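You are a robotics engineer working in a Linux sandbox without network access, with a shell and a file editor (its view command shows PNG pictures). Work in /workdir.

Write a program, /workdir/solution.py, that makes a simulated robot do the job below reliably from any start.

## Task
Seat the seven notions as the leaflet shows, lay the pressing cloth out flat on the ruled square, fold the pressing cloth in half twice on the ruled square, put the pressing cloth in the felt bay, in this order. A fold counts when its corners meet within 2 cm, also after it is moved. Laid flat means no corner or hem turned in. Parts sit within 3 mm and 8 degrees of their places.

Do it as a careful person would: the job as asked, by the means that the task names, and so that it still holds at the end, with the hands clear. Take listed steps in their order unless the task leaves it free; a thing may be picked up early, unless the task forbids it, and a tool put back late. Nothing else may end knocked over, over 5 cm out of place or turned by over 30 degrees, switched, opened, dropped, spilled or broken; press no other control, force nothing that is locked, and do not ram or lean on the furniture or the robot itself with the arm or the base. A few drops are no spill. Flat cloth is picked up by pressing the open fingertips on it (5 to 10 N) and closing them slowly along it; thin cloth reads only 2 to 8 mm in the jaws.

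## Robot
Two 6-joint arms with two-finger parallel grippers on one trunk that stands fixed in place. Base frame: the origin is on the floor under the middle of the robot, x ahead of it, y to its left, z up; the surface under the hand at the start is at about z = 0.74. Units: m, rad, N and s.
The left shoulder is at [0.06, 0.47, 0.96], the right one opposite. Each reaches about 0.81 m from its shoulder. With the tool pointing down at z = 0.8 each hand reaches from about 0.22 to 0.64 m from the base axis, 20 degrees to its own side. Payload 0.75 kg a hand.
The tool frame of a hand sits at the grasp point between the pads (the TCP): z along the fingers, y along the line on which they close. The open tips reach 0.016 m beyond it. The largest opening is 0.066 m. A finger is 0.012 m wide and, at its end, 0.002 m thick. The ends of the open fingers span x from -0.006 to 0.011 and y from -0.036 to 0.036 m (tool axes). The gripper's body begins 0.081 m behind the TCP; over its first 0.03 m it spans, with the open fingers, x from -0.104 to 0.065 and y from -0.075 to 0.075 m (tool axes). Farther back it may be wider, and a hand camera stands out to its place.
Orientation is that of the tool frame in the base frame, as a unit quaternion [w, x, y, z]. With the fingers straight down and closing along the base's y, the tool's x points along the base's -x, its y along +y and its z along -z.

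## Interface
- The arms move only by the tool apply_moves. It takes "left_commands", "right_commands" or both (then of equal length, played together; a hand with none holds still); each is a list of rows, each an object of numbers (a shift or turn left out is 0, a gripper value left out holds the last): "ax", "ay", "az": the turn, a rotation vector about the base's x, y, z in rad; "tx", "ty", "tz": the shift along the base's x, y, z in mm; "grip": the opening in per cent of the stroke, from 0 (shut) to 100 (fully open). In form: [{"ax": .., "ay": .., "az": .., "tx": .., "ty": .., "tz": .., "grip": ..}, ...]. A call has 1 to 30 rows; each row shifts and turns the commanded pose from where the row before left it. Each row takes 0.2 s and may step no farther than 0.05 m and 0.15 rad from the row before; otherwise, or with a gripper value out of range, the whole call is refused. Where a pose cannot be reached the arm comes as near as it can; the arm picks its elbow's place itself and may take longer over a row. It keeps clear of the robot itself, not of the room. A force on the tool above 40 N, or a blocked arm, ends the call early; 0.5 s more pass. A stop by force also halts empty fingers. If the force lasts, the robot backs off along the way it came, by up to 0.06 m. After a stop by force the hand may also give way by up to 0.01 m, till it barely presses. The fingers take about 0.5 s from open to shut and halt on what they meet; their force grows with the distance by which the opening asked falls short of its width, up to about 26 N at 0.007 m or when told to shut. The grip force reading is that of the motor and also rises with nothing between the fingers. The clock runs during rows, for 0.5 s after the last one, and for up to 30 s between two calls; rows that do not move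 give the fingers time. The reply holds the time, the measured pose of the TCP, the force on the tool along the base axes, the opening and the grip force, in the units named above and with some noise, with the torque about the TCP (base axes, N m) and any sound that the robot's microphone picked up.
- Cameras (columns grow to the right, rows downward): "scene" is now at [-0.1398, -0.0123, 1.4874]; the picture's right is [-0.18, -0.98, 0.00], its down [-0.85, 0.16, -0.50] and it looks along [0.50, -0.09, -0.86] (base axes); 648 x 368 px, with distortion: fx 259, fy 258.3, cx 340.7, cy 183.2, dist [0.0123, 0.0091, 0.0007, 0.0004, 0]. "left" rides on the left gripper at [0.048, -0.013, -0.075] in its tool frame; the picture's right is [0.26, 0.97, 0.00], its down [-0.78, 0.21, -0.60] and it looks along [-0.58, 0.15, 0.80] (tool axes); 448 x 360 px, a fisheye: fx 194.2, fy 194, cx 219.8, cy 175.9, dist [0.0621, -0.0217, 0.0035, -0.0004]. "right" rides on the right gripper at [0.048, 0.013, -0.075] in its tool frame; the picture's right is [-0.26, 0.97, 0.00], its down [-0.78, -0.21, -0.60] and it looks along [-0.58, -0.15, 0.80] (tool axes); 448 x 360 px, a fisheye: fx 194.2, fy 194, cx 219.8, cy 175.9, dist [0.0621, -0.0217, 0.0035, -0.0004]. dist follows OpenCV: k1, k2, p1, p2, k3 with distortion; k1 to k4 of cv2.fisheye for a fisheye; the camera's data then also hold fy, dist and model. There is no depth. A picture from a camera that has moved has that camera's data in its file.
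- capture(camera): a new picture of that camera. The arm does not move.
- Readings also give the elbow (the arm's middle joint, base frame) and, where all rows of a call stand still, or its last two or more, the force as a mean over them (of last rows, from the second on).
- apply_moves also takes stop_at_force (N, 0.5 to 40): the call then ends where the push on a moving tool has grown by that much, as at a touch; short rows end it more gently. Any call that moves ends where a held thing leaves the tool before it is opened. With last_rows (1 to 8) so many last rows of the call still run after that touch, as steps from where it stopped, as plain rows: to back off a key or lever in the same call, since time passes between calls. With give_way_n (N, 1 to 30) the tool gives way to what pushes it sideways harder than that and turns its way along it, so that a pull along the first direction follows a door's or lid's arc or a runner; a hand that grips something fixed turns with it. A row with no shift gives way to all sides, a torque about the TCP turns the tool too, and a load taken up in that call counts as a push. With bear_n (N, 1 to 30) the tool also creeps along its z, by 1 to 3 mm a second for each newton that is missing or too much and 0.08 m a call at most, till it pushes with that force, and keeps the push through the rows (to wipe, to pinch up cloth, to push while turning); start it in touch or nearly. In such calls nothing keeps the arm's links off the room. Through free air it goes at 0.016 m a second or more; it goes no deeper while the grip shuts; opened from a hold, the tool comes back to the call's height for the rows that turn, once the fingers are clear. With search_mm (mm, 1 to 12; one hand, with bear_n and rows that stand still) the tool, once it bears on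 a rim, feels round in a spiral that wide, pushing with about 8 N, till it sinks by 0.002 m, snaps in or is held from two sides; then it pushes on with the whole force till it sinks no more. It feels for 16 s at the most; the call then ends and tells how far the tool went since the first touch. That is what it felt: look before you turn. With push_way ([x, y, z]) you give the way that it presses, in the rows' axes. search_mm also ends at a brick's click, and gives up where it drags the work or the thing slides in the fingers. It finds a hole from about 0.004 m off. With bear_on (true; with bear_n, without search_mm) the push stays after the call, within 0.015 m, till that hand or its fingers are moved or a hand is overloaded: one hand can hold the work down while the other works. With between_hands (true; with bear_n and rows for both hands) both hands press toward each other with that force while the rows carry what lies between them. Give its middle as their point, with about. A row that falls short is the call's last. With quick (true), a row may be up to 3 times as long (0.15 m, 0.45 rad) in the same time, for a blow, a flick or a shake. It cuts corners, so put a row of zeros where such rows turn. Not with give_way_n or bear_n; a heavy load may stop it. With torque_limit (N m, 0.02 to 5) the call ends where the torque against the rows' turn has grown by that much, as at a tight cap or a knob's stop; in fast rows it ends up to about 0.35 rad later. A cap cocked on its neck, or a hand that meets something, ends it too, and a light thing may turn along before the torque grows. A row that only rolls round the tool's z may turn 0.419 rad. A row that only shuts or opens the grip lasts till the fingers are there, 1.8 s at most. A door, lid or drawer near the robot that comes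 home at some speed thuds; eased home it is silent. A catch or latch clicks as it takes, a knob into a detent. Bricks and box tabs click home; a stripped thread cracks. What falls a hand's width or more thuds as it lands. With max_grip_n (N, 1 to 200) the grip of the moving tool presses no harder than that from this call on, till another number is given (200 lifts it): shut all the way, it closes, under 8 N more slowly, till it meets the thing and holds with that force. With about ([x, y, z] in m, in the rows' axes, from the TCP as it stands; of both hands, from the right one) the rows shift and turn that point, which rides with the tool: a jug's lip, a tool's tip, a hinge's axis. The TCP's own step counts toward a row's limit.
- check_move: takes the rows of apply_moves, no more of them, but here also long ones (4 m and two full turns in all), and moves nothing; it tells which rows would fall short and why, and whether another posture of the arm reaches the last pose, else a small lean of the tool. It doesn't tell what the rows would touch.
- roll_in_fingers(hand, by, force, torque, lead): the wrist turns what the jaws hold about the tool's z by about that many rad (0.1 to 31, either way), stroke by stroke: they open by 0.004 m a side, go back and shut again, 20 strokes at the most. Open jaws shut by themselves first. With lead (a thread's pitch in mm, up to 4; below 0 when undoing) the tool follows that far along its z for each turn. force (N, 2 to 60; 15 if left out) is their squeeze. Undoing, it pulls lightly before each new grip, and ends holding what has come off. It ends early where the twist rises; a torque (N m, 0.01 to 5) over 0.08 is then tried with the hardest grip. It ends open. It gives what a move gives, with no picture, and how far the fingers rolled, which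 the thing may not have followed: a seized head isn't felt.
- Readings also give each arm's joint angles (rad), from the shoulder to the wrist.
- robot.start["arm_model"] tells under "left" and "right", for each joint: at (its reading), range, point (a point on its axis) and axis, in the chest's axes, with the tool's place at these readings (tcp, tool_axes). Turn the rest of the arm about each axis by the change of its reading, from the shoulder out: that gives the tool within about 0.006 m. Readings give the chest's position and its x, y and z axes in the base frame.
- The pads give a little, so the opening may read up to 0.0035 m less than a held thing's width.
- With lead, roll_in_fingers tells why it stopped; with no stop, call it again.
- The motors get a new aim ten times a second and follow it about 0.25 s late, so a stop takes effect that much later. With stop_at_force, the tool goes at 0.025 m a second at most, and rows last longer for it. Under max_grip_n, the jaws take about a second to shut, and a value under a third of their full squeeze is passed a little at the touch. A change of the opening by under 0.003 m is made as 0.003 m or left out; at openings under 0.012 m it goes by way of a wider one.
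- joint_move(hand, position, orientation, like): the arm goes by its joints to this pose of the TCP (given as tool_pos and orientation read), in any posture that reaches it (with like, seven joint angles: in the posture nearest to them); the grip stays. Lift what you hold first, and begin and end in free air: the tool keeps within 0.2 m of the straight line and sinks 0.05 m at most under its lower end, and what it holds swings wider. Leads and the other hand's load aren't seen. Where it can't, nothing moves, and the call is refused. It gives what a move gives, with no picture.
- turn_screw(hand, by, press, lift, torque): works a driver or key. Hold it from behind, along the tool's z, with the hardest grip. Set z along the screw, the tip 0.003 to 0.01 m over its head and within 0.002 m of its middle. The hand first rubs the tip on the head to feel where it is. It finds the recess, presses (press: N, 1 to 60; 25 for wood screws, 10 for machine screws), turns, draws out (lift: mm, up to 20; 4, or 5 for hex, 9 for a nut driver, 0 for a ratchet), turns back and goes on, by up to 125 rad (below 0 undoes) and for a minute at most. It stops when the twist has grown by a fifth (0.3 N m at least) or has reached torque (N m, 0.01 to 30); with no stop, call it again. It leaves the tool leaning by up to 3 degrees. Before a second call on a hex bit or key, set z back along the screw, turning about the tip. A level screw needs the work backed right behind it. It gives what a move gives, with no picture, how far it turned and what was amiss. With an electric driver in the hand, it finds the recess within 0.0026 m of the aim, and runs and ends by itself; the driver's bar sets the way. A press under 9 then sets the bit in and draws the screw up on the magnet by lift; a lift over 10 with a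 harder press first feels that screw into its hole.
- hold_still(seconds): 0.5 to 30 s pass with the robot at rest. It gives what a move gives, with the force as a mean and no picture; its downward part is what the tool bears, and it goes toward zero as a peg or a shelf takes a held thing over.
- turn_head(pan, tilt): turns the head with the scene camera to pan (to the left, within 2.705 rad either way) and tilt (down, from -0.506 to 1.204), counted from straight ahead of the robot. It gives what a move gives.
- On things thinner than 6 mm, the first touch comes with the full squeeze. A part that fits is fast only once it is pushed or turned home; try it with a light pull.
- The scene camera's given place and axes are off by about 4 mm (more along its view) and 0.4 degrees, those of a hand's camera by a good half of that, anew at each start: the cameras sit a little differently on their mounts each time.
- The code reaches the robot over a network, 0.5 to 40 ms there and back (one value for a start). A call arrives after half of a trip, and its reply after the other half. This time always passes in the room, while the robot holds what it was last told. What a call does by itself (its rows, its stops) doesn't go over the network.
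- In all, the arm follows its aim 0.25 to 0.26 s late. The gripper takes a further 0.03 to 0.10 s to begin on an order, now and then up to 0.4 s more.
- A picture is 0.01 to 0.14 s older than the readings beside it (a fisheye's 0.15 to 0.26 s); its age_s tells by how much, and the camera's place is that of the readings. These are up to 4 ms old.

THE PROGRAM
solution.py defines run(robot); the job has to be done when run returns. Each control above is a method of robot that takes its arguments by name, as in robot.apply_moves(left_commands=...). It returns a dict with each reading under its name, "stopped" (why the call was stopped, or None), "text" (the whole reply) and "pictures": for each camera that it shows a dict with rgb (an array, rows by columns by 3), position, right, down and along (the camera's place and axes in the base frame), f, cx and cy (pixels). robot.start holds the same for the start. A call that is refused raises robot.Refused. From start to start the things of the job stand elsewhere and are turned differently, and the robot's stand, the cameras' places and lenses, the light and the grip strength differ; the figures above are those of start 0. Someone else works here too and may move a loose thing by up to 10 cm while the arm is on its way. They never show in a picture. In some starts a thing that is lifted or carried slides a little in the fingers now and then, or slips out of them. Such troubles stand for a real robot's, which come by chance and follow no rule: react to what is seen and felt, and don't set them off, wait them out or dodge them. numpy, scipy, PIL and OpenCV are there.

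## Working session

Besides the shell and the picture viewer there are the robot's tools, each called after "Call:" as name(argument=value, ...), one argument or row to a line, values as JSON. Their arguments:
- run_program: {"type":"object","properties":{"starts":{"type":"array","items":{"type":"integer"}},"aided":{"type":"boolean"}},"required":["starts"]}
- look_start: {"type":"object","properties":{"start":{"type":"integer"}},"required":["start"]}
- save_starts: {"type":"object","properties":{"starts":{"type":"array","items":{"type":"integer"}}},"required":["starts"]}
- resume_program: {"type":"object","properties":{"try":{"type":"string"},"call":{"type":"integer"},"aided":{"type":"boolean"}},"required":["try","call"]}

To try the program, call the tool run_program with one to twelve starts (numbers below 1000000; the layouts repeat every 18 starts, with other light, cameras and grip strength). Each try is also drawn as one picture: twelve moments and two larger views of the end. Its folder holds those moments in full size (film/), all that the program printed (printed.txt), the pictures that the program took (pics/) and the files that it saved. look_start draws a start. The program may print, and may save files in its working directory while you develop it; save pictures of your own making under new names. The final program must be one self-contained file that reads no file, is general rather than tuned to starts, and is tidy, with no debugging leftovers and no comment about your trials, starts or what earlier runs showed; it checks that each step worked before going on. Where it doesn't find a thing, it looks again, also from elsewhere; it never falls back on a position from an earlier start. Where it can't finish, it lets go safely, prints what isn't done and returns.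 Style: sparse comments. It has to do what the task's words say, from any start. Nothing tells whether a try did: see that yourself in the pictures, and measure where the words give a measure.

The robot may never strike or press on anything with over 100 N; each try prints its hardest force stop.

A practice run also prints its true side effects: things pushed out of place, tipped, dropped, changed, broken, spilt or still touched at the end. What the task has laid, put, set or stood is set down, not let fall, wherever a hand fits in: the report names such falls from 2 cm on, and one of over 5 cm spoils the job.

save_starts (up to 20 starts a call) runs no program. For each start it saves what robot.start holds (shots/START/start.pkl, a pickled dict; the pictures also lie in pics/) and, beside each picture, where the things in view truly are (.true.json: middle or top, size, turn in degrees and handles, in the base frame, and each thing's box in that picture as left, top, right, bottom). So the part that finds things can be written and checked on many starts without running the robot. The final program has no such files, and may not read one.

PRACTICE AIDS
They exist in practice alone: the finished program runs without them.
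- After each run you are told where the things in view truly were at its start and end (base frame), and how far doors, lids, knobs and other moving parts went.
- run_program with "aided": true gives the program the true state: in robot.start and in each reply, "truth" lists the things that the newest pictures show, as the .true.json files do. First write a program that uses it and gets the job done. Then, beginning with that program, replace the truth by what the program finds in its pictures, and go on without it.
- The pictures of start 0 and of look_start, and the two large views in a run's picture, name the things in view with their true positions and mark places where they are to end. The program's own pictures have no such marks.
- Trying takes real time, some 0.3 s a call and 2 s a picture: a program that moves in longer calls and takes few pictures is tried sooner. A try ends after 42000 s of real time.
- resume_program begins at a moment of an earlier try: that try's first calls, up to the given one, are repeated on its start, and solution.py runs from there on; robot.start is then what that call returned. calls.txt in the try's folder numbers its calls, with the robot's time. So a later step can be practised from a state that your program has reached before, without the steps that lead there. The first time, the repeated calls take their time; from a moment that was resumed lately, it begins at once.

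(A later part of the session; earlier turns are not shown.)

View /workdir/view/a.png

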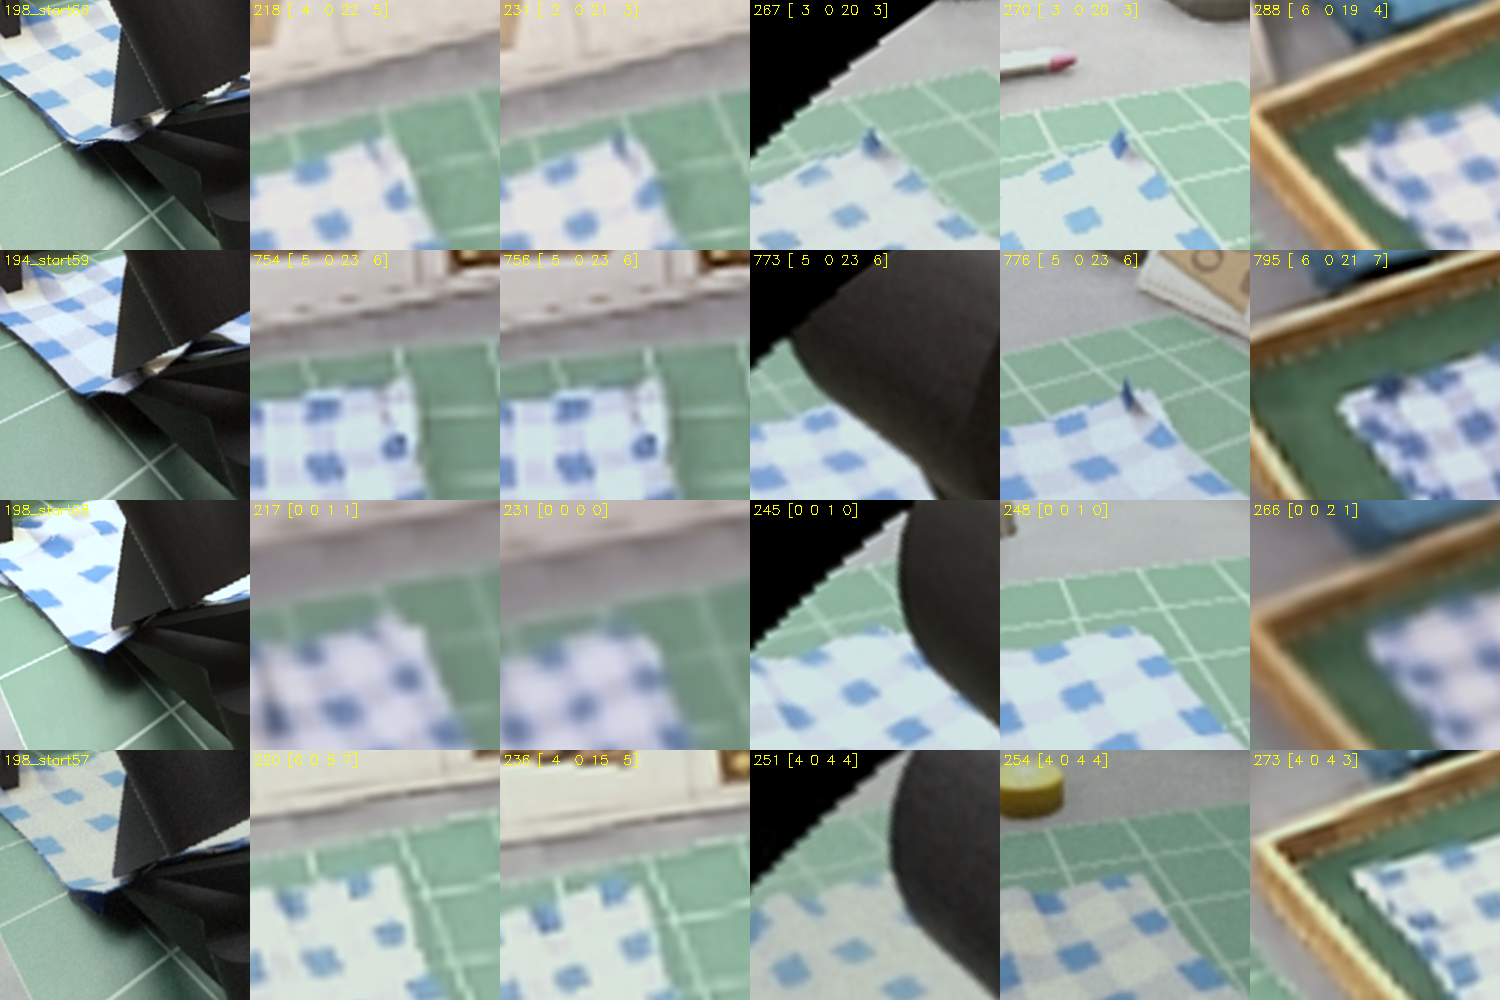

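```bash
cd /workdir && wc -l src/*.py && cat src/h_fold.py
```

```text
   270 src/a_geometry.py
   295 src/b_robot.py
   144 src/c_mat.py
   213 src/d_cloth_sight.py
   126 src/e_tray_sight.py
   147 src/f_notion_sight.py
   393 src/f_notions.py
   452 src/g_cloth.py
   308 src/h_fold.py
   107 src/i_job.py
  2455 total
TWO_LAYERS = 0.0005


def apart(poses, width=0.0):
    a, b = poses.values()
    return min(clearance(a, width, hand_solids(b)), clearance(b, width, hand_solids(a)))


class Crease:
    """Pinches up both ends of the middle line, lets the halves hang together and lays them down trailing."""

    WIDTH = 0.035
    DROP = 0.138

    def __init__(self, rig, left, right):
        self.rig = rig
        self.along = unit(at_height(right - left, 0))
        self.ahead = np.cross(UP, self.along)
        self.ends = {rig.left: at_height(left, TABLE), rig.right: at_height(right, TABLE)}
        self.finish = (rig.mat([max(0.285 - rig.mat.p[0], -0.125), 0, 0]) - (left + right) / 2) @ self.ahead
        self.start = (rig.mat([0.155, 0, 0]) - (left + right) / 2) @ self.ahead
        for least in np.arange(0.1, 0.7, 0.03):
            self.poses = {arm: self.astride(arm, least) for arm in rig.arms}
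            if apart(self.poses, OPENING) > 0.02:
                break

    def astride(self, arm, least):
        inward = arm.side * self.along
        poses = [touching(self.ends[arm] + 0.016 * inward, bearing(inward), lean) for lean in np.arange(least, 0.72, 0.03)]
        return next((pose for pose in poses if arm.reaches(pose, REACH)), poses[-1])

    def at(self, x, z, back=0.0):
        poses = {}
        for arm, pose in self.poses.items():
            tip = pose([0, 0, TIP]) + self.ahead * x + UP * z - arm.side * self.along * 0.002
            yaw, lean = yaw_and_lean(pose.R)
            for more in np.arange(0, 0.5, 0.02):
                R = tool_axes(yaw, lean + (more * heading(arm.outward(tip)) + back * self.ahead)[:2])
                poses[arm] = Pose(tip - R @ [0, 0, TIP], R)
                if arm.reaches(poses[arm]):
                    break
        return poses

    def carry(self, *stations):
        poses = [self.at(*station) for station in stations]
        return self.rig.move({arm: [station[arm] for station in poses] for arm in self.poses}, 0.012)

    def take(self):
        gather(self.rig, self.poses, self.WIDTH, 6.0)
        return self.carry((0, 0.03)) and all(map(holds_cloth, self.poses))

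    def lay(self):
        rig, drop = self.rig, self.DROP
        if not self.carry((0, drop + 0.02), (self.start, drop + 0.025, 0.38)):
            return False
        rig.pause(1.0)
        path = [(0.0, drop + 0.007), (0.4, drop - 0.011), (0.55, drop - 0.027), (0.71, 0.6 * drop), (0.86, 0.33 * drop),
                (0.96, 0.018), (1.0, 0.012)]
        done = self.carry(*[(self.start + (self.finish - self.start) * t, z, np.interp(t, [0.5, 1], [0.38, 0.2])) for t, z in path])
        rig.let_go(rig.arms, 0.03, 5)
        rig.move({arm: [arm.pose.shifted(UP * z - self.ahead * 0.012) for z in (0.04, 0.1)] for arm in rig.arms}, 0.015)
        return done


def first_fold(rig, whole):
    corners = whole.sheet()
    crease = Crease(rig, (corners[0].p + corners[3].p) / 2, (corners[1].p + corners[2].p) / 2)
    hover(rig, crease.poses)
    ends = []
    for arm, guess in crease.ends.items():
        close, inward = close_map(rig, arm), arm.side * crease.along
        cloth = close if close.view.sure and close.hem_near(guess, inward) is not None else whole
        hem = cloth.hem_near(guess, inward)
        if hem is None:
            return False
        ends.append(cloth.band_edge(hem, inward, whole.blue_side(crease.ahead)))
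    crease = Crease(rig, *ends)
    rig.folded_side = -crease.ahead
    return crease.take() and crease.lay()


def turn_strip(rig, cloth):
    """Turns the once folded cloth a quarter turn under two fingertips, so that its fold lies on the left."""
    corners = cloth.sheet()
    goal = rig.mat([max(0.412 - rig.mat.p[0], -0.015), 0.04 + rig.cloth_y, 0])
    centre = middle_of(corners)
    angle = wrap(bearing(rig.mat.R[:, 0]) - bearing(corners[0].p + corners[3].p - corners[1].p - corners[2].p))
    paths = {}
    for arm, corner, middle in zip(rig.arms, corners, (0.6, 0.2)):
        spot = at_height(corner.p + np.array([0.04, 0.035]) @ corner.hems[::-arm.side], TABLE)
        paths[arm] = [fingertip(arm, centre + (goal - centre) * min(1, 1.6 * t)
                                + turn(UP * angle * t) @ (spot - centre) * (1 + 0.02 * min(1, 4 * t)),
                                arm.outward(spot) + angle * (t - middle)) for t in np.linspace(0, 1, 28)]
    rig.folded_side = rig.mat.R[:, 1]
    return draw_along(rig, paths)


def pinch_edge(rig, spots, bite, shut, lean, load, thickness):
    """Closes on hems from outside while the finger on the cloth stays put, which keeps the layers together.

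    spots gives each hand its point on the hem, the direction into the cloth and its yaw. The hand tilts by the
    thickness of the layers, so that the outer finger skims the mat, and less if that finger sticks.
    """
    def at(arm, width):
        p, inward, yaw = spots[arm]
        p = at_height(p, TABLE + thickness / 2) + inward * (bite + 0.004 * (1 - width / OPENING) - width / 2)
        tilt = turn(np.cross(inward, UP) * thickness / max(width, 0.02))
        return Pose(p - tilt @ p, tilt) * touching(p, yaw, lean)

    poses = {arm: at(arm, OPENING) for arm in spots}
    hover(rig, poses)
    for arm in spots:
        look_on_mat(rig, arm)
    if not press(rig, poses, dict.fromkeys(spots, OPENING), load):
        return False
    for _ in range(4):
        width = max(arm.width for arm in spots)
        widths = np.linspace(width, shut, int(abs(width - shut) / 0.004) + 2)[1:]
        if rig.play({arm: [at(arm, width) for width in widths] for arm in spots}, dict.fromkeys(spots, widths), load, stop_at_force=20):
            return True
        thickness -= 0.001
    return False


def look_down(rig, p, ahead, height=0.001):
    """The cloth round p as the right camera shows it from above."""
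    rig.make_way(rig.right)
    spot = at_height(p, TABLE + 0.06) - ahead * np.clip(p[0] - 0.46, 0, 0.06)
    hover(rig, {rig.right: fingertip(rig.right, spot, bearing(ahead))})
    return close_map(rig, rig.right, height)


def loose_corner(rig, p, inward, height=0.001):
    """Where the corners on the strip's right side lie, seen from close by; inward runs along the strip."""
    ahead = inward * np.sign(inward @ rig.mat.R[:, 0])
    cloth, left = look_down(rig, p, ahead, height), np.cross(UP, ahead)
    for way, along in ((left, 0.025 * inward), (inward, 0.016 * left)):
        hem = cloth.hem_near(p + along, way, 0.011)
        p = p if hem is None else hem - along
    return at_height(p, TABLE)


class SideGrip:
    """Hands that point in from their own sides and take cloth by its faces, with one finger under it."""

    LEANS = {"left": 1.0, "right": 1.08}
    SHUT_LEAN = 0.82

    def __init__(self, rig, arms, ahead):
        self.rig, self.ahead = rig, ahead
        self.inward = {arm: arm.side * np.cross(ahead, UP) for arm in arms}

    def leaning(self, arm, tip, lean, width=0.0, page=0.0, swing=0.0):
        """The pose with the lower fingertip at tip, rolled over by the angle page and swung ahead."""
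        R = turn(UP * arm.side * swing) @ tool_axes(bearing(self.ahead) + arm.side * page, lean * self.inward[arm][:2])
        return Pose(tip + R[:, 1] * np.sign(R[2, 1]) * width / 2 - R @ [0, 0, TIP], R)

    def under(self, edges, depth, z, width=OPENING):
        return {arm: self.leaning(arm, edges[arm] + depth * way + UP * z,
                                  np.interp(width, [0.01, OPENING], [self.SHUT_LEAN, self.LEANS[arm.name]]), width)
                for arm, way in self.inward.items()}

    def scoop(self, edges, entry):
        rig, widths = self.rig, np.linspace(OPENING, 0, 15)[1:]
        rig.move(self.under(edges, -0.016, 0.009), 0.02)
        rig.settle(self.under(edges, -0.01, entry[0][1] + 0.0005), 0.001)
        for depth, z in entry:
            rig.move(self.under(edges, depth, z), 0.003)
        rig.settle(self.under(edges, depth, z), 0.003)
        poses = [self.under(edges, depth, z + (OPENING - width) * 0.1, width) for width in widths]
        rig.play({arm: [pose[arm] for pose in poses] for arm in edges}, dict.fromkeys(edges, widths))
        rig.grip(dict.fromkeys(edges, 0.0))

    def give_up(self):
        self.rig.let_go(self.inward, 0.016, 2)
        self.rig.move({arm: [arm.pose.shifted(UP * z - way * out) for out, z in ((0.035, 0.004), (0.04, 0.07))]
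                       for arm, way in self.inward.items()}, 0.008)


class Page(SideGrip):
    """Takes the near end of the strip from both sides and turns it onto the far end."""

    FROM_END = 0.017
    ENTRY = [(0.003, 0.003), (0.009, 0.003), (0.009, 0.008), (0.018, 0.0035)]
    ARCH = 0.024

    def raise_end(self, near):
        """Arches the end, which then stays clear of the mat."""
        rig = self.rig
        spots = {arm: (near[arm] + 0.014 * way, self.ahead, bearing(way)) for arm, way in self.inward.items()}
        pinch_edge(rig, spots, 0.057, self.ARCH, 0.55, 4.0, TWO_LAYERS)
        rig.move({arm: arm.pose.shifted(UP * 0.004) for arm in rig.arms}, 0.004)
        rig.let_go(rig.arms, self.ARCH + 0.02, 2)
        lift(rig, *rig.arms)

    def take(self, near):
        edges = {arm: p + (0.014 + self.FROM_END) * self.ahead for arm, p in near.items()}
        hover(self.rig, self.under(edges, -0.02, 0))
        for arm, way in self.inward.items():
            tip = close_map(self.rig, arm).outermost(edges[arm] - self.FROM_END * self.ahead, unit(2 * self.ahead + way), 0.04)
            if tip is None:
                return False
            edges[arm] = at_height(tip - 0.003 * way, TABLE) + self.FROM_END * self.ahead
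        self.scoop(edges, self.ENTRY)
        return True

    def is_held(self):
        """Whether the left hand has the fold and the right one two flat layers, neither fewer nor a bunch."""
        return 0.0016 < self.rig.left.width < 0.012 and 0.0016 < self.rig.right.width < 0.004

    def landing(self, before, near, far):
        """Draws the strip taut, which tells where it is held, and gives the points at which the fingertips must land."""
        rig, ahead = self.rig, self.ahead
        pulled, ends = {}, {}
        for arm, way in self.inward.items():
            tip = at_height(tip_of(arm), TABLE + 0.009)
            pulled[arm] = self.leaning(arm, tip - ahead * min((tip - near[arm]) @ ahead - 0.008, tip[0] - 0.27), self.SHUT_LEAN)
        rig.move(pulled, 0.004)
        rig.pause()
        after = ClothMap(rig.scene(), rig.mat, free=rig.free)
        for arm, way in self.inward.items():
            tip, shift = at_height(tip_of(arm), TABLE), after.shift_since(before, far[arm] + 0.03 * (way - ahead))
            hem = after.hem_near(tip + 0.06 * ahead - 0.015 * way, way)
            depth = 0.015 if hem is None else np.clip((tip - hem) @ way - 0.004, 0.01, 0.02)
            overhang = np.clip(CLOTH - 0.002 - (far[arm] + shift - tip) @ ahead, 0.008, 0.035)
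            ends[arm] = far[arm] + shift + depth * way - ahead * (overhang - 0.004)
        return ends

    def arc(self, arm, end, swing, roll):
        start, pages = at_height(tip_of(arm), TABLE) + 0.002 * self.inward[arm], np.linspace(0, np.pi, 50)[1:]
        return [self.leaning(arm, start + (end - start) * t + UP * (0.012 * (1 - t) + 0.088 * np.sin(page)),
                             self.SHUT_LEAN + 0.13 * t + 0.3 * np.sin(page), 0, roll * page / np.pi, swing * t ** 2)
                for page, t in zip(pages, (1 - np.cos(pages)) / 2)]

    def turn_onto(self, ends):
        rig, paths, releases = self.rig, {}, {}
        widths = np.linspace(0, 0.016, 4)[1:]
        excess = length(ends[rig.left] - ends[rig.right]) - length(tip_of(rig.left) - tip_of(rig.right)) + 0.004
        for arm, share, height in zip(rig.arms, (0.85, 0.15), (0.018, 0.013)):
            end = ends[arm] + share * max(excess, 0) * self.inward[arm] + UP * height
            swing = next((swing for swing in np.arange(0, 0.8, 0.05)
                          if arm.reaches(self.leaning(arm, end, 0.95, 0, np.pi, swing), REACH)), 0.8)
            q = arm.q
            for pose in self.arc(arm, end, swing, np.pi)[::4]:
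                q = arm.solve(pose, q)
            roll = np.pi - max(0, abs(q[-1]) + 0.12 - arm.limits[-1, 1])
            paths[arm] = self.arc(arm, end, swing, roll)
            releases[arm] = [self.leaning(arm, end, 0.95, width, roll, swing) for width in widths]
        done = rig.play(paths) and all(map(holds_cloth, rig.arms))
        rig.settle({arm: path[-1] for arm, path in paths.items()}, 0.002, 2)
        rig.play(releases, dict.fromkeys(rig.arms, widths))
        rig.let_go(rig.arms, widths[-1], 1)
        rig.move({arm: [path[-1].shifted(shift) for shift in (0.03 * back + UP * 0.003, 0.04 * back + UP * 0.08)]
                  for arm, path in releases.items() for back in [-unit(at_height(arm.pose.R[:, 2], 0))]}, 0.008)
        rig.play({arm: [arm.true(arm.q * [1, 1, 1, 1, 1, 1 - t]) for t in np.linspace(0, 0.8, 18)] for arm in rig.arms})
        return done


def second_fold(rig, cloth):
    corners = cloth.sheet()
    ahead, too_near = lengthwise(corners), 0.262 - min(corner.p[0] for corner in corners)
    if too_near > 0.014:
        return slide_folded(rig, middle_of(corners) + 0.04 * ahead, middle_of(corners) + (0.05 + too_near) * ahead)
    page = Page(rig, rig.arms, ahead)
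    far = {rig.left: at_height(corners[3].p, TABLE), rig.right: loose_corner(rig, corners[2].p, -ahead)}
    near = {rig.left: at_height(corners[0].p, TABLE), rig.right: loose_corner(rig, corners[1].p, ahead)}
    page.raise_end(near)
    if not page.take(near):
        return False
    ends = page.landing(cloth, near, far)
    if page.is_held():
        rig.folded_side = -ahead
        return page.turn_onto(ends)
    page.give_up()
    return False


def draw_taut(rig, cloth):
    """Holds the folded cloth down at its closed corner and strokes the layers toward the loose one."""
    def at(arm, p):
        R = tool_axes(0.0, [0.15, -0.55 * arm.side])
        return Pose(at_height(p, TABLE + 0.004) - R @ [0, 0, TIP], R)

    closed, loose = (corner.p for corner in cloth.sheet()[::2])
    way, done = unit(loose - closed), True
    starts = {rig.left: at(rig.left, closed + 0.03 * way), rig.right: at(rig.right, loose - 0.06 * way)}
    hover(rig, starts, 0.0)
    for arm, load in zip(rig.arms, (7.0, 2.0)):
        done = done and press(rig, {arm: starts[arm]}, {arm: 0.0}, load)
    if done:
        rig.play({rig.right: [at(rig.right, loose - d * way) for d in np.arange(0.056, 0.018, -0.004)]}, loads=2.0)
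    lift(rig, *rig.arms)


def slide_folded(rig, start, end, angle=0.0):
    """Slides folded cloth under the right hand's open fingers and then turns it."""
    def at(p, yaw):
        poses = [touching(at_height(p, TABLE + 0.002), yaw, lean) for lean in np.arange(0, 0.75, 0.01)]
        return next((pose for pose in poses if arm.reaches(pose, REACH - 0.008)), poses[-1])

    arm = rig.right
    yaw, end = arm.outward(start), at_height(end, TABLE + 0.002)
    path = [at(p, yaw) for p in np.linspace(start, end, int(length(end - start) / 0.007) + 2)]
    path += [touching(end, yaw + angle * t, 0) for t in np.linspace(0, 1, int(abs(angle) / 0.08) + 1)[1:]]
    hover(rig, {arm: path[0]})
    done = press(rig, {arm: path[0]}, {arm: OPENING}) and rig.play({arm: path}, loads=6.0)
    lift(rig, arm)
    return done
```

```bash
cd /workdir && cat e88.py && cat src/i_job.py && cat e70.py && cat p.sh build.py
```

```text
def corners_mm():
    return (1e3*(np.array(SPY.truth['pressing cloth']['own_corners'])-SPY.truth['ruled square']['top'])).round().astype(int)
def note(tag,ok=True):
    mark(RIG,tag)
    if 'pressing cloth' not in SPY.truth: BRIEF2.append(f"{SPY.n} {tag}{'' if ok else ' NO'}"); return
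    T=corners_mm(); g=sorted(int(length(a-b)) for a,b in itertools.combinations(T,2) if length(a-b)<100); g=g[-1:] if len(g)>2 else g
    print('   ',T.tolist(),'top',round(1e3*(SPY.truth['pressing cloth']['top_z']-TABLE)),g)
    BRIEF2.append(f"{SPY.n} {tag}{'' if ok else ' NO'} {g or SPY.truth['pressing cloth']['lies_open']}")
def wrap_fn(name,f,cls=None):
    o=getattr(cls,name) if cls else globals()[name]
    def g(*a,**k):
        r=o(*a,**k); f(r,*a); return r
    setattr(cls,name,g) if cls else globals().__setitem__(name,g)
LAST={}
def say(name,f=lambda r:r,cls=None): wrap_fn(name,lambda r,*a:print(SPY.n,name,None if r is None else f(r),[round(1e3*x.width,1) for x in RIG.arms]),cls)
def shape():
    c=LAST['cloth']; C=c.sheet(); [d for d in LOG if not d['fisheye']][-1]['tag']='state'; print('    area',round(c.area/0.09,3),round(c.enclosed,2),C and round(1e3*c.dent(C)),C and [(mm(k.p)[:2],round(1e3*k.short)) for k in C])
wrap_fn('survey',lambda r,*a:LAST.update(cloth=r))
def diags(r,rig,c):
    C=c.sheet(); T=corners_mm() if 'pressing cloth' in SPY.truth else np.zeros((4,3)); print('   diags seen',[round(1e3*length(C[a].p-C[b].p)) for a,b in((3,1),(0,2))],'true',length((T[:2]-T[2:])[:,:2]).round(),length((T-np.roll(T,-1,0))[:,:2]).round())
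wrap_fn('square_up',diags)
def told(r,c,sh,lee=1):
    if LAST.get('told') is not c and sh!=WHOLE: LAST['told']=c; note({STRIP:'f1',TURNED_STRIP:'turn',QUARTER:'f2' if lee==1 else 'q'}[sh],r); shape()
    elif not r: print('   not',sh)
wrap_fn('lies_as',told)
wrap_fn('smooth',lambda r,*a:(note('flat',r is not None),shape()))
wrap_fn('hang_and_lay',lambda r,*a:r or note('hang',False))
wrap_fn('stow',lambda r,*a:(note('stowed',r),LOG[-1].update(tag='state laid')))
wrap_fn('make_room',lambda r,*a:'STATE' in globals() or note('seated'))
for n in 'sweep_out draw_out pinch_edge lay_out release_cloth shift_corner shift_cloth take_two_corners first_fold second_fold take_by_fold square_up shake_out put_down'.split(): say(n)
say('loose_corner',lambda p:mm(p)[:2]); say('close_look',lambda c:(mm(c.p)[:2],round(1e3*c.short),round(1e6*c.missing)))
wrap_fn('choose_pair',lambda *a:LOG[-1].update(tag='state pair'))
say('choose_pair',lambda r:([(mm(c.p)[:2],c.blue,float(round(c.misfit,2))) for c in r[:2]],r[2]))
say('landing',lambda e:([mm(tip_of(x)) for x in RIG.arms],[mm(p)[:2] for p in e.values()],'pressing cloth' in SPY.truth and corners_mm().tolist()),Page)
say('take',cls=Page); say('take',cls=Crease)
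_dt=draw_taut
def draw_taut(rig,cloth):
    if Q.get('taut'): _dt(rig,cloth)
wrap_fn('landing',lambda *a:keep('held page',RIG.look(RIG.right),spot=tip_of(RIG.right)),Page)
def body(robot):
    try: chain(robot)
    finally:
        if Q.get('brief'): BRIEF.append(' | '.join(BRIEF2))
def chain(robot):
    exec(Q.get('do',''),globals())
    if 'STATE' not in globals() and not Q.get('cloth'):
        n=[0]
        def limit(*a):
            n[0]+=1
            if n[0]>Q.get('rounds',2): raise Failed('dev limit')
            return _saf(*a)
        _saf=spread_and_fold; globals()['spread_and_fold']=limit
        return real_run(robot)
    global NOTIONS
    if Q.get('cloth'):
        rig,L,R=begin(robot); NOTIONS=the_notions(); find_tray(rig,NOTIONS); make_room(rig,NOTIONS)
    else: rig,L,R=resume(robot)
    if Q.get('k'): rig.folded_side=np.array(Q['k'],float)
    S=Q.get('first',0); cloth=None
    if S:
        steps=[(first_fold,WHOLE,STRIP),(turn_strip,STRIP,TURNED_STRIP),(second_fold,TURNED_STRIP,QUARTER)]
        cloth=smooth(rig) if S==1 else survey(rig)
        for step in steps[max(S-2,0):Q.get('last',9)-1]: cloth=reshape(rig,cloth,*step)
        if Q.get('last',9)<5 or (cloth is not None and stow(rig,cloth,NOTIONS)): return
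    for k in range(Q.get('rounds',3 if S==0 else 0)):
        if Q.get('last')==1:
            if hang_and_lay(rig) and smooth(rig): return
            continue
        cloth=spread_and_fold(rig)
        if cloth is not None and stow(rig,cloth,NOTIONS): return
def chain(robot):
    rig,L,R=resume(robot); cloth=survey(rig)
    def at(arm, p, z=0.004):
        R = tool_axes(0.0, [0.15, -0.55 * arm.side])
        return Pose(at_height(p, TABLE + z) - R @ [0, 0, TIP], R)
    def tell(tag):
        keep('mid '+tag,rig.look(R)); print(SPY.n,tag,mm(tip_of(R)),corners_mm().tolist())
    closed, loose = (corner.p for corner in cloth.sheet()[::2]); print(mm(loose))
    way, done = unit(loose - closed), True
    starts = {L: at(L, closed + 0.03 * way), R: at(R, loose - 0.06 * way)}
    hover(rig, starts, 0.0); tell('hover')
    for arm, load in zip(rig.arms, (7.0, 2.0)):
        done = done and press(rig, {arm: starts[arm]}, {arm: 0.0}, load)
    rig.play({R: [at(R, loose - d * way) for d in np.arange(0.056, 0.034, -0.004)]}, loads=2.0); tell('a')
    rig.play({R: [at(R, loose - d * way, 0.007) for d in np.arange(0.034, 0.004, -0.003)]}); tell('b')
    rig.play({R: [at(R, loose - 0.004 * way)]*4}, loads=np.array([1,3,4,4])); tell('c')
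    lift(rig, R,by=0.03); tell('d')
WHOLE, STRIP, TURNED_STRIP, QUARTER = (1, 1), (1, 0.5), (0.5, 1), (0.5, 0.5)


def lies_as(cloth, shape, leeway=1):
    """Whether the cloth is a rectangle with these parts of its width across and along the ruled square."""
    corners = cloth.sheet()
    return (corners is not None and abs(cloth.area / (np.prod(shape) * CLOTH ** 2) - 0.99) < 0.13 * leeway
            and np.abs(sides_of(corners) - CLOTH * np.array(shape * 2)).max() < 0.035 * leeway)


def reshape(rig, cloth, step, before, after):
    """The cloth once the step has given it its new shape; None if it has lost the old one instead."""
    for _ in range(5):
        if cloth is None or not lies_as(cloth, before):
            break
        if not step(rig, cloth):
            put_down(rig)
        cloth = survey(rig)
        if lies_as(cloth, after):
            return cloth
    return None


def spread_and_fold(rig):
    cloth = smooth(rig) if hang_and_lay(rig) else None
    cloth = reshape(rig, cloth, first_fold, WHOLE, STRIP)
    cloth = reshape(rig, cloth, turn_strip, STRIP, TURNED_STRIP)
    return reshape(rig, cloth, second_fold, TURNED_STRIP, QUARTER)


def take_by_fold(rig, cloth):
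    """Takes all four layers at the middle of the fold, which lies on the right."""
    arm, corners = rig.right, cloth.sheet()
    grip = SideGrip(rig, [arm], lengthwise(corners))
    edge, left = at_height(0.47 * corners[1].p + 0.53 * corners[2].p, TABLE), grip.inward[arm]
    hover(rig, grip.under({arm: edge}, -0.02, 0))
    seen = close_map(rig, arm, 0.006).outermost(edge - 0.025 * grip.ahead, left, 0.02)
    if seen is None or abs((seen - edge) @ left) > 0.016:
        return False
    grip.scoop({arm: edge + left * ((seen - edge) @ left)}, [(0.006, 0.002), (0.012, 0.002), (0.019, 0.003)])
    if arm.width < 0.002:
        grip.give_up()
        return False
    return True


def lay_in_bay(rig):
    """Draws the cloth by its fold over the wall of the bay, so that the loose corners trail and stay flat."""
    def at(y, z, width=0.0):
        return grip.leaning(arm, rig.tray(BAY + [0, y, z]), 0.76, width)

    arm, left = rig.right, rig.tray.R[:, 1]
    grip, widths = SideGrip(rig, [arm], rig.tray.R[:, 0]), np.linspace(0, 0.016, 4)[1:]
    rig.move({arm: [arm.pose.shifted(UP * 0.025 - 0.01 * left), at(0.19, 0.06), at(0.08, 0.06), at(0, 0.05), at(-0.05, 0.035),
                    at(-0.045, 0.009)]}, 0.009)
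    rig.play({arm: [at(-0.045, 0.009, width) for width in widths]}, {arm: widths})
    rig.let_go([arm], widths[-1], 1)
    rig.move({arm: [arm.pose.shifted(UP * 0.015 - 0.02 * left), arm.pose.shifted(UP * 0.08 - 0.06 * left)]}, 0.008)


def lies_in_bay(rig):
    checks = find_checks(survey(rig).view, rig.mat)
    return checks is not None and (np.abs(rig.tray.local(checks) - BAY)[:, :2] < BAY_SIZE / 2).all()


def stow(rig, cloth, notions):
    draw_taut(rig, cloth)
    for _ in range(6):
        cloth = survey(rig)
        if not lies_as(cloth, QUARTER, 2):
            break
        corners = cloth.sheet()
        fold = bearing(rig.folded_side) + wrap(bearing(lengthwise(corners)) - bearing(rig.folded_side), np.pi / 2)
        angle = wrap(bearing(-rig.tray.R[:, 1]) - fold)
        goal = rig.mat([min(0.425 - rig.mat.p[0], 0.02), rig.cloth_y + 0.035, 0])
        if abs(angle) > 0.3 or length(middle_of(corners) - goal) > 0.035:
            slide_folded(rig, middle_of(corners), goal, angle + np.clip(angle / 2, -0.3, 0.3))
            rig.folded_side = -rig.tray.R[:, 1]
            continue
        find_tray(rig, notions)
        if take_by_fold(rig, cloth):
            lay_in_bay(rig)
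            if lies_in_bay(rig):
                return True
    return False


def run(robot):
    rig, left_to_do = Rig(robot), "seating the notions, folding the cloth and stowing it"
    try:
        rig.park(*rig.arms)
        calibrate_scene(rig)
        for arm in rig.arms[::-1]:
            rig.make_way(arm)
            calibrate_arm(rig, arm)
        notions = seat_notions(rig)
        left_to_do = "folding the cloth and stowing it"
        make_room(rig, notions)
        for _ in range(12):
            cloth = spread_and_fold(rig)
            if cloth is not None and stow(rig, cloth, notions):
                return
        raise Failed("no attempt left the cloth folded in the bay")
    except (Failed, robot.Refused) as trouble:
        put_down(rig)
        rig.park(*rig.arms)
        print(f"Not done: {left_to_do} ({trouble}).")
def corners_mm():
    return (1e3*(np.array(SPY.truth['pressing cloth']['own_corners'])-SPY.truth['ruled square']['top'])).round().astype(int)
def note(tag,ok=True):
    mark(RIG,tag)
    if 'pressing cloth' not in SPY.truth: BRIEF2.append(f"{SPY.n} {tag}{'' if ok else ' NO'}"); return
    T=corners_mm(); g=sorted(int(length(a-b)) for a,b in itertools.combinations(T,2) if length(a-b)<100); g=g[-1:] if len(g)>2 else g
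    print('   ',T.tolist(),'top',round(1e3*(SPY.truth['pressing cloth']['top_z']-TABLE)),g)
    BRIEF2.append(f"{SPY.n} {tag}{'' if ok else ' NO'} {g or SPY.truth['pressing cloth']['lies_open']}")
def wrap_fn(name,f,cls=None):
    o=getattr(cls,name) if cls else globals()[name]
    def g(*a,**k):
        r=o(*a,**k); f(r,*a); return r
    setattr(cls,name,g) if cls else globals().__setitem__(name,g)
LAST={}
def say(name,f=lambda r:r,cls=None): wrap_fn(name,lambda r,*a:print(SPY.n,name,None if r is None else f(r),[round(1e3*x.width,1) for x in RIG.arms]),cls)
def shape():
    c=LAST['cloth']; C=c.sheet(); [d for d in LOG if not d['fisheye']][-1]['tag']='state'; print('    area',round(c.area/0.09,3),round(c.enclosed,2),C and round(1e3*c.dent(C)),C and [(mm(k.p)[:2],round(1e3*k.short)) for k in C])
wrap_fn('survey',lambda r,*a:LAST.update(cloth=r))
def diags(r,rig,c):
    C=c.sheet(); T=corners_mm() if 'pressing cloth' in SPY.truth else np.zeros((4,3)); print('   diags seen',[round(1e3*length(C[a].p-C[b].p)) for a,b in((3,1),(0,2))],'true',length((T[:2]-T[2:])[:,:2]).round(),length((T-np.roll(T,-1,0))[:,:2]).round())
wrap_fn('square_up',diags)
def told(r,c,sh,lee=1):
    if LAST.get('told') is not c and sh!=WHOLE: LAST['told']=c; note({STRIP:'f1',TURNED_STRIP:'turn',QUARTER:'f2' if lee==1 else 'q'}[sh],r); shape()
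    elif not r: print('   not',sh)
wrap_fn('lies_as',told)
wrap_fn('smooth',lambda r,*a:(note('flat',r is not None),shape()))
wrap_fn('hang_and_lay',lambda r,*a:r or note('hang',False))
wrap_fn('stow',lambda r,*a:(note('stowed',r),LOG[-1].update(tag='state laid')))
wrap_fn('make_room',lambda r,*a:'STATE' in globals() or note('seated'))
for n in 'sweep_out draw_out pinch_edge lay_out release_cloth shift_corner shift_cloth take_two_corners first_fold second_fold take_by_fold square_up shake_out put_down'.split(): say(n)
say('loose_corner',lambda p:mm(p)[:2]); say('close_look',lambda c:(mm(c.p)[:2],round(1e3*c.short),round(1e6*c.missing)))
wrap_fn('choose_pair',lambda *a:LOG[-1].update(tag='state pair'))
say('choose_pair',lambda r:([(mm(c.p)[:2],c.blue,float(round(c.misfit,2))) for c in r[:2]],r[2]))
say('landing',lambda e:([mm(tip_of(x)) for x in RIG.arms],[mm(p)[:2] for p in e.values()],'pressing cloth' in SPY.truth and corners_mm().tolist()),Page)
say('take',cls=Page); say('take',cls=Crease)
_dt=draw_taut
def draw_taut(rig,cloth):
    if Q.get('taut'): _dt(rig,cloth)
wrap_fn('landing',lambda *a:keep('held page',RIG.look(RIG.right),spot=tip_of(RIG.right)),Page)
def body(robot):
    try: chain(robot)
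    finally:
        if Q.get('brief'): BRIEF.append(' | '.join(BRIEF2))
def chain(robot):
    exec(Q.get('do',''),globals())
    if 'STATE' not in globals() and not Q.get('cloth'):
        n=[0]
        def limit(*a):
            n[0]+=1
            if n[0]>Q.get('rounds',2): raise Failed('dev limit')
            return _saf(*a)
        _saf=spread_and_fold; globals()['spread_and_fold']=limit
        return real_run(robot)
    global NOTIONS
    if Q.get('cloth'):
        rig,L,R=begin(robot); NOTIONS=the_notions(); find_tray(rig,NOTIONS); make_room(rig,NOTIONS)
    else: rig,L,R=resume(robot)
    if Q.get('k'): rig.folded_side=np.array(Q['k'],float)
    S=Q.get('first',0); cloth=None
    if S:
        steps=[(first_fold,WHOLE,STRIP),(turn_strip,STRIP,TURNED_STRIP),(second_fold,TURNED_STRIP,QUARTER)]
        cloth=smooth(rig) if S==1 else survey(rig)
        for step in steps[max(S-2,0):Q.get('last',9)-1]: cloth=reshape(rig,cloth,*step)
        if Q.get('last',9)<5 or (cloth is not None and stow(rig,cloth,NOTIONS)): return
    for k in range(Q.get('rounds',3 if S==0 else 0)):
        if Q.get('last')==1:
            if hang_and_lay(rig) and smooth(rig): return
            continue
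        cloth=spread_and_fold(rig)
        if cloth is not None and stow(rig,cloth,NOTIONS): return
#!/bin/bash
# p.sh eN.py RUN 'params'
cd /workdir; (echo "$3"; cat $1) > ep.py; ./x.sh ep.py $2
import sys, glob, pickle
src="\n\n".join(open(f).read() for f in sorted(glob.glob('/workdir/src/*.py')))
if len(sys.argv)>1:
    src+="\n\n"+open('/workdir/devhook.py').read()+"\n\n"
    if len(sys.argv)>2:
        A=[pickle.load(open(f,'rb'))[1] for r in sys.argv[2].split(',') for f in glob.glob(f'/workdir/runs/{r}*/log.pkl')]
        src+="STATE="+repr(A[0][max(A[0])])+"\nSTATES_AT="+repr({s['clock']:s for S in A for s in S.values() if 'clock' in s})+"\n"
    src+=open(sys.argv[1]).read()
open('/workdir/solution.py','w').write(src)
compile(src,'solution','exec')
```

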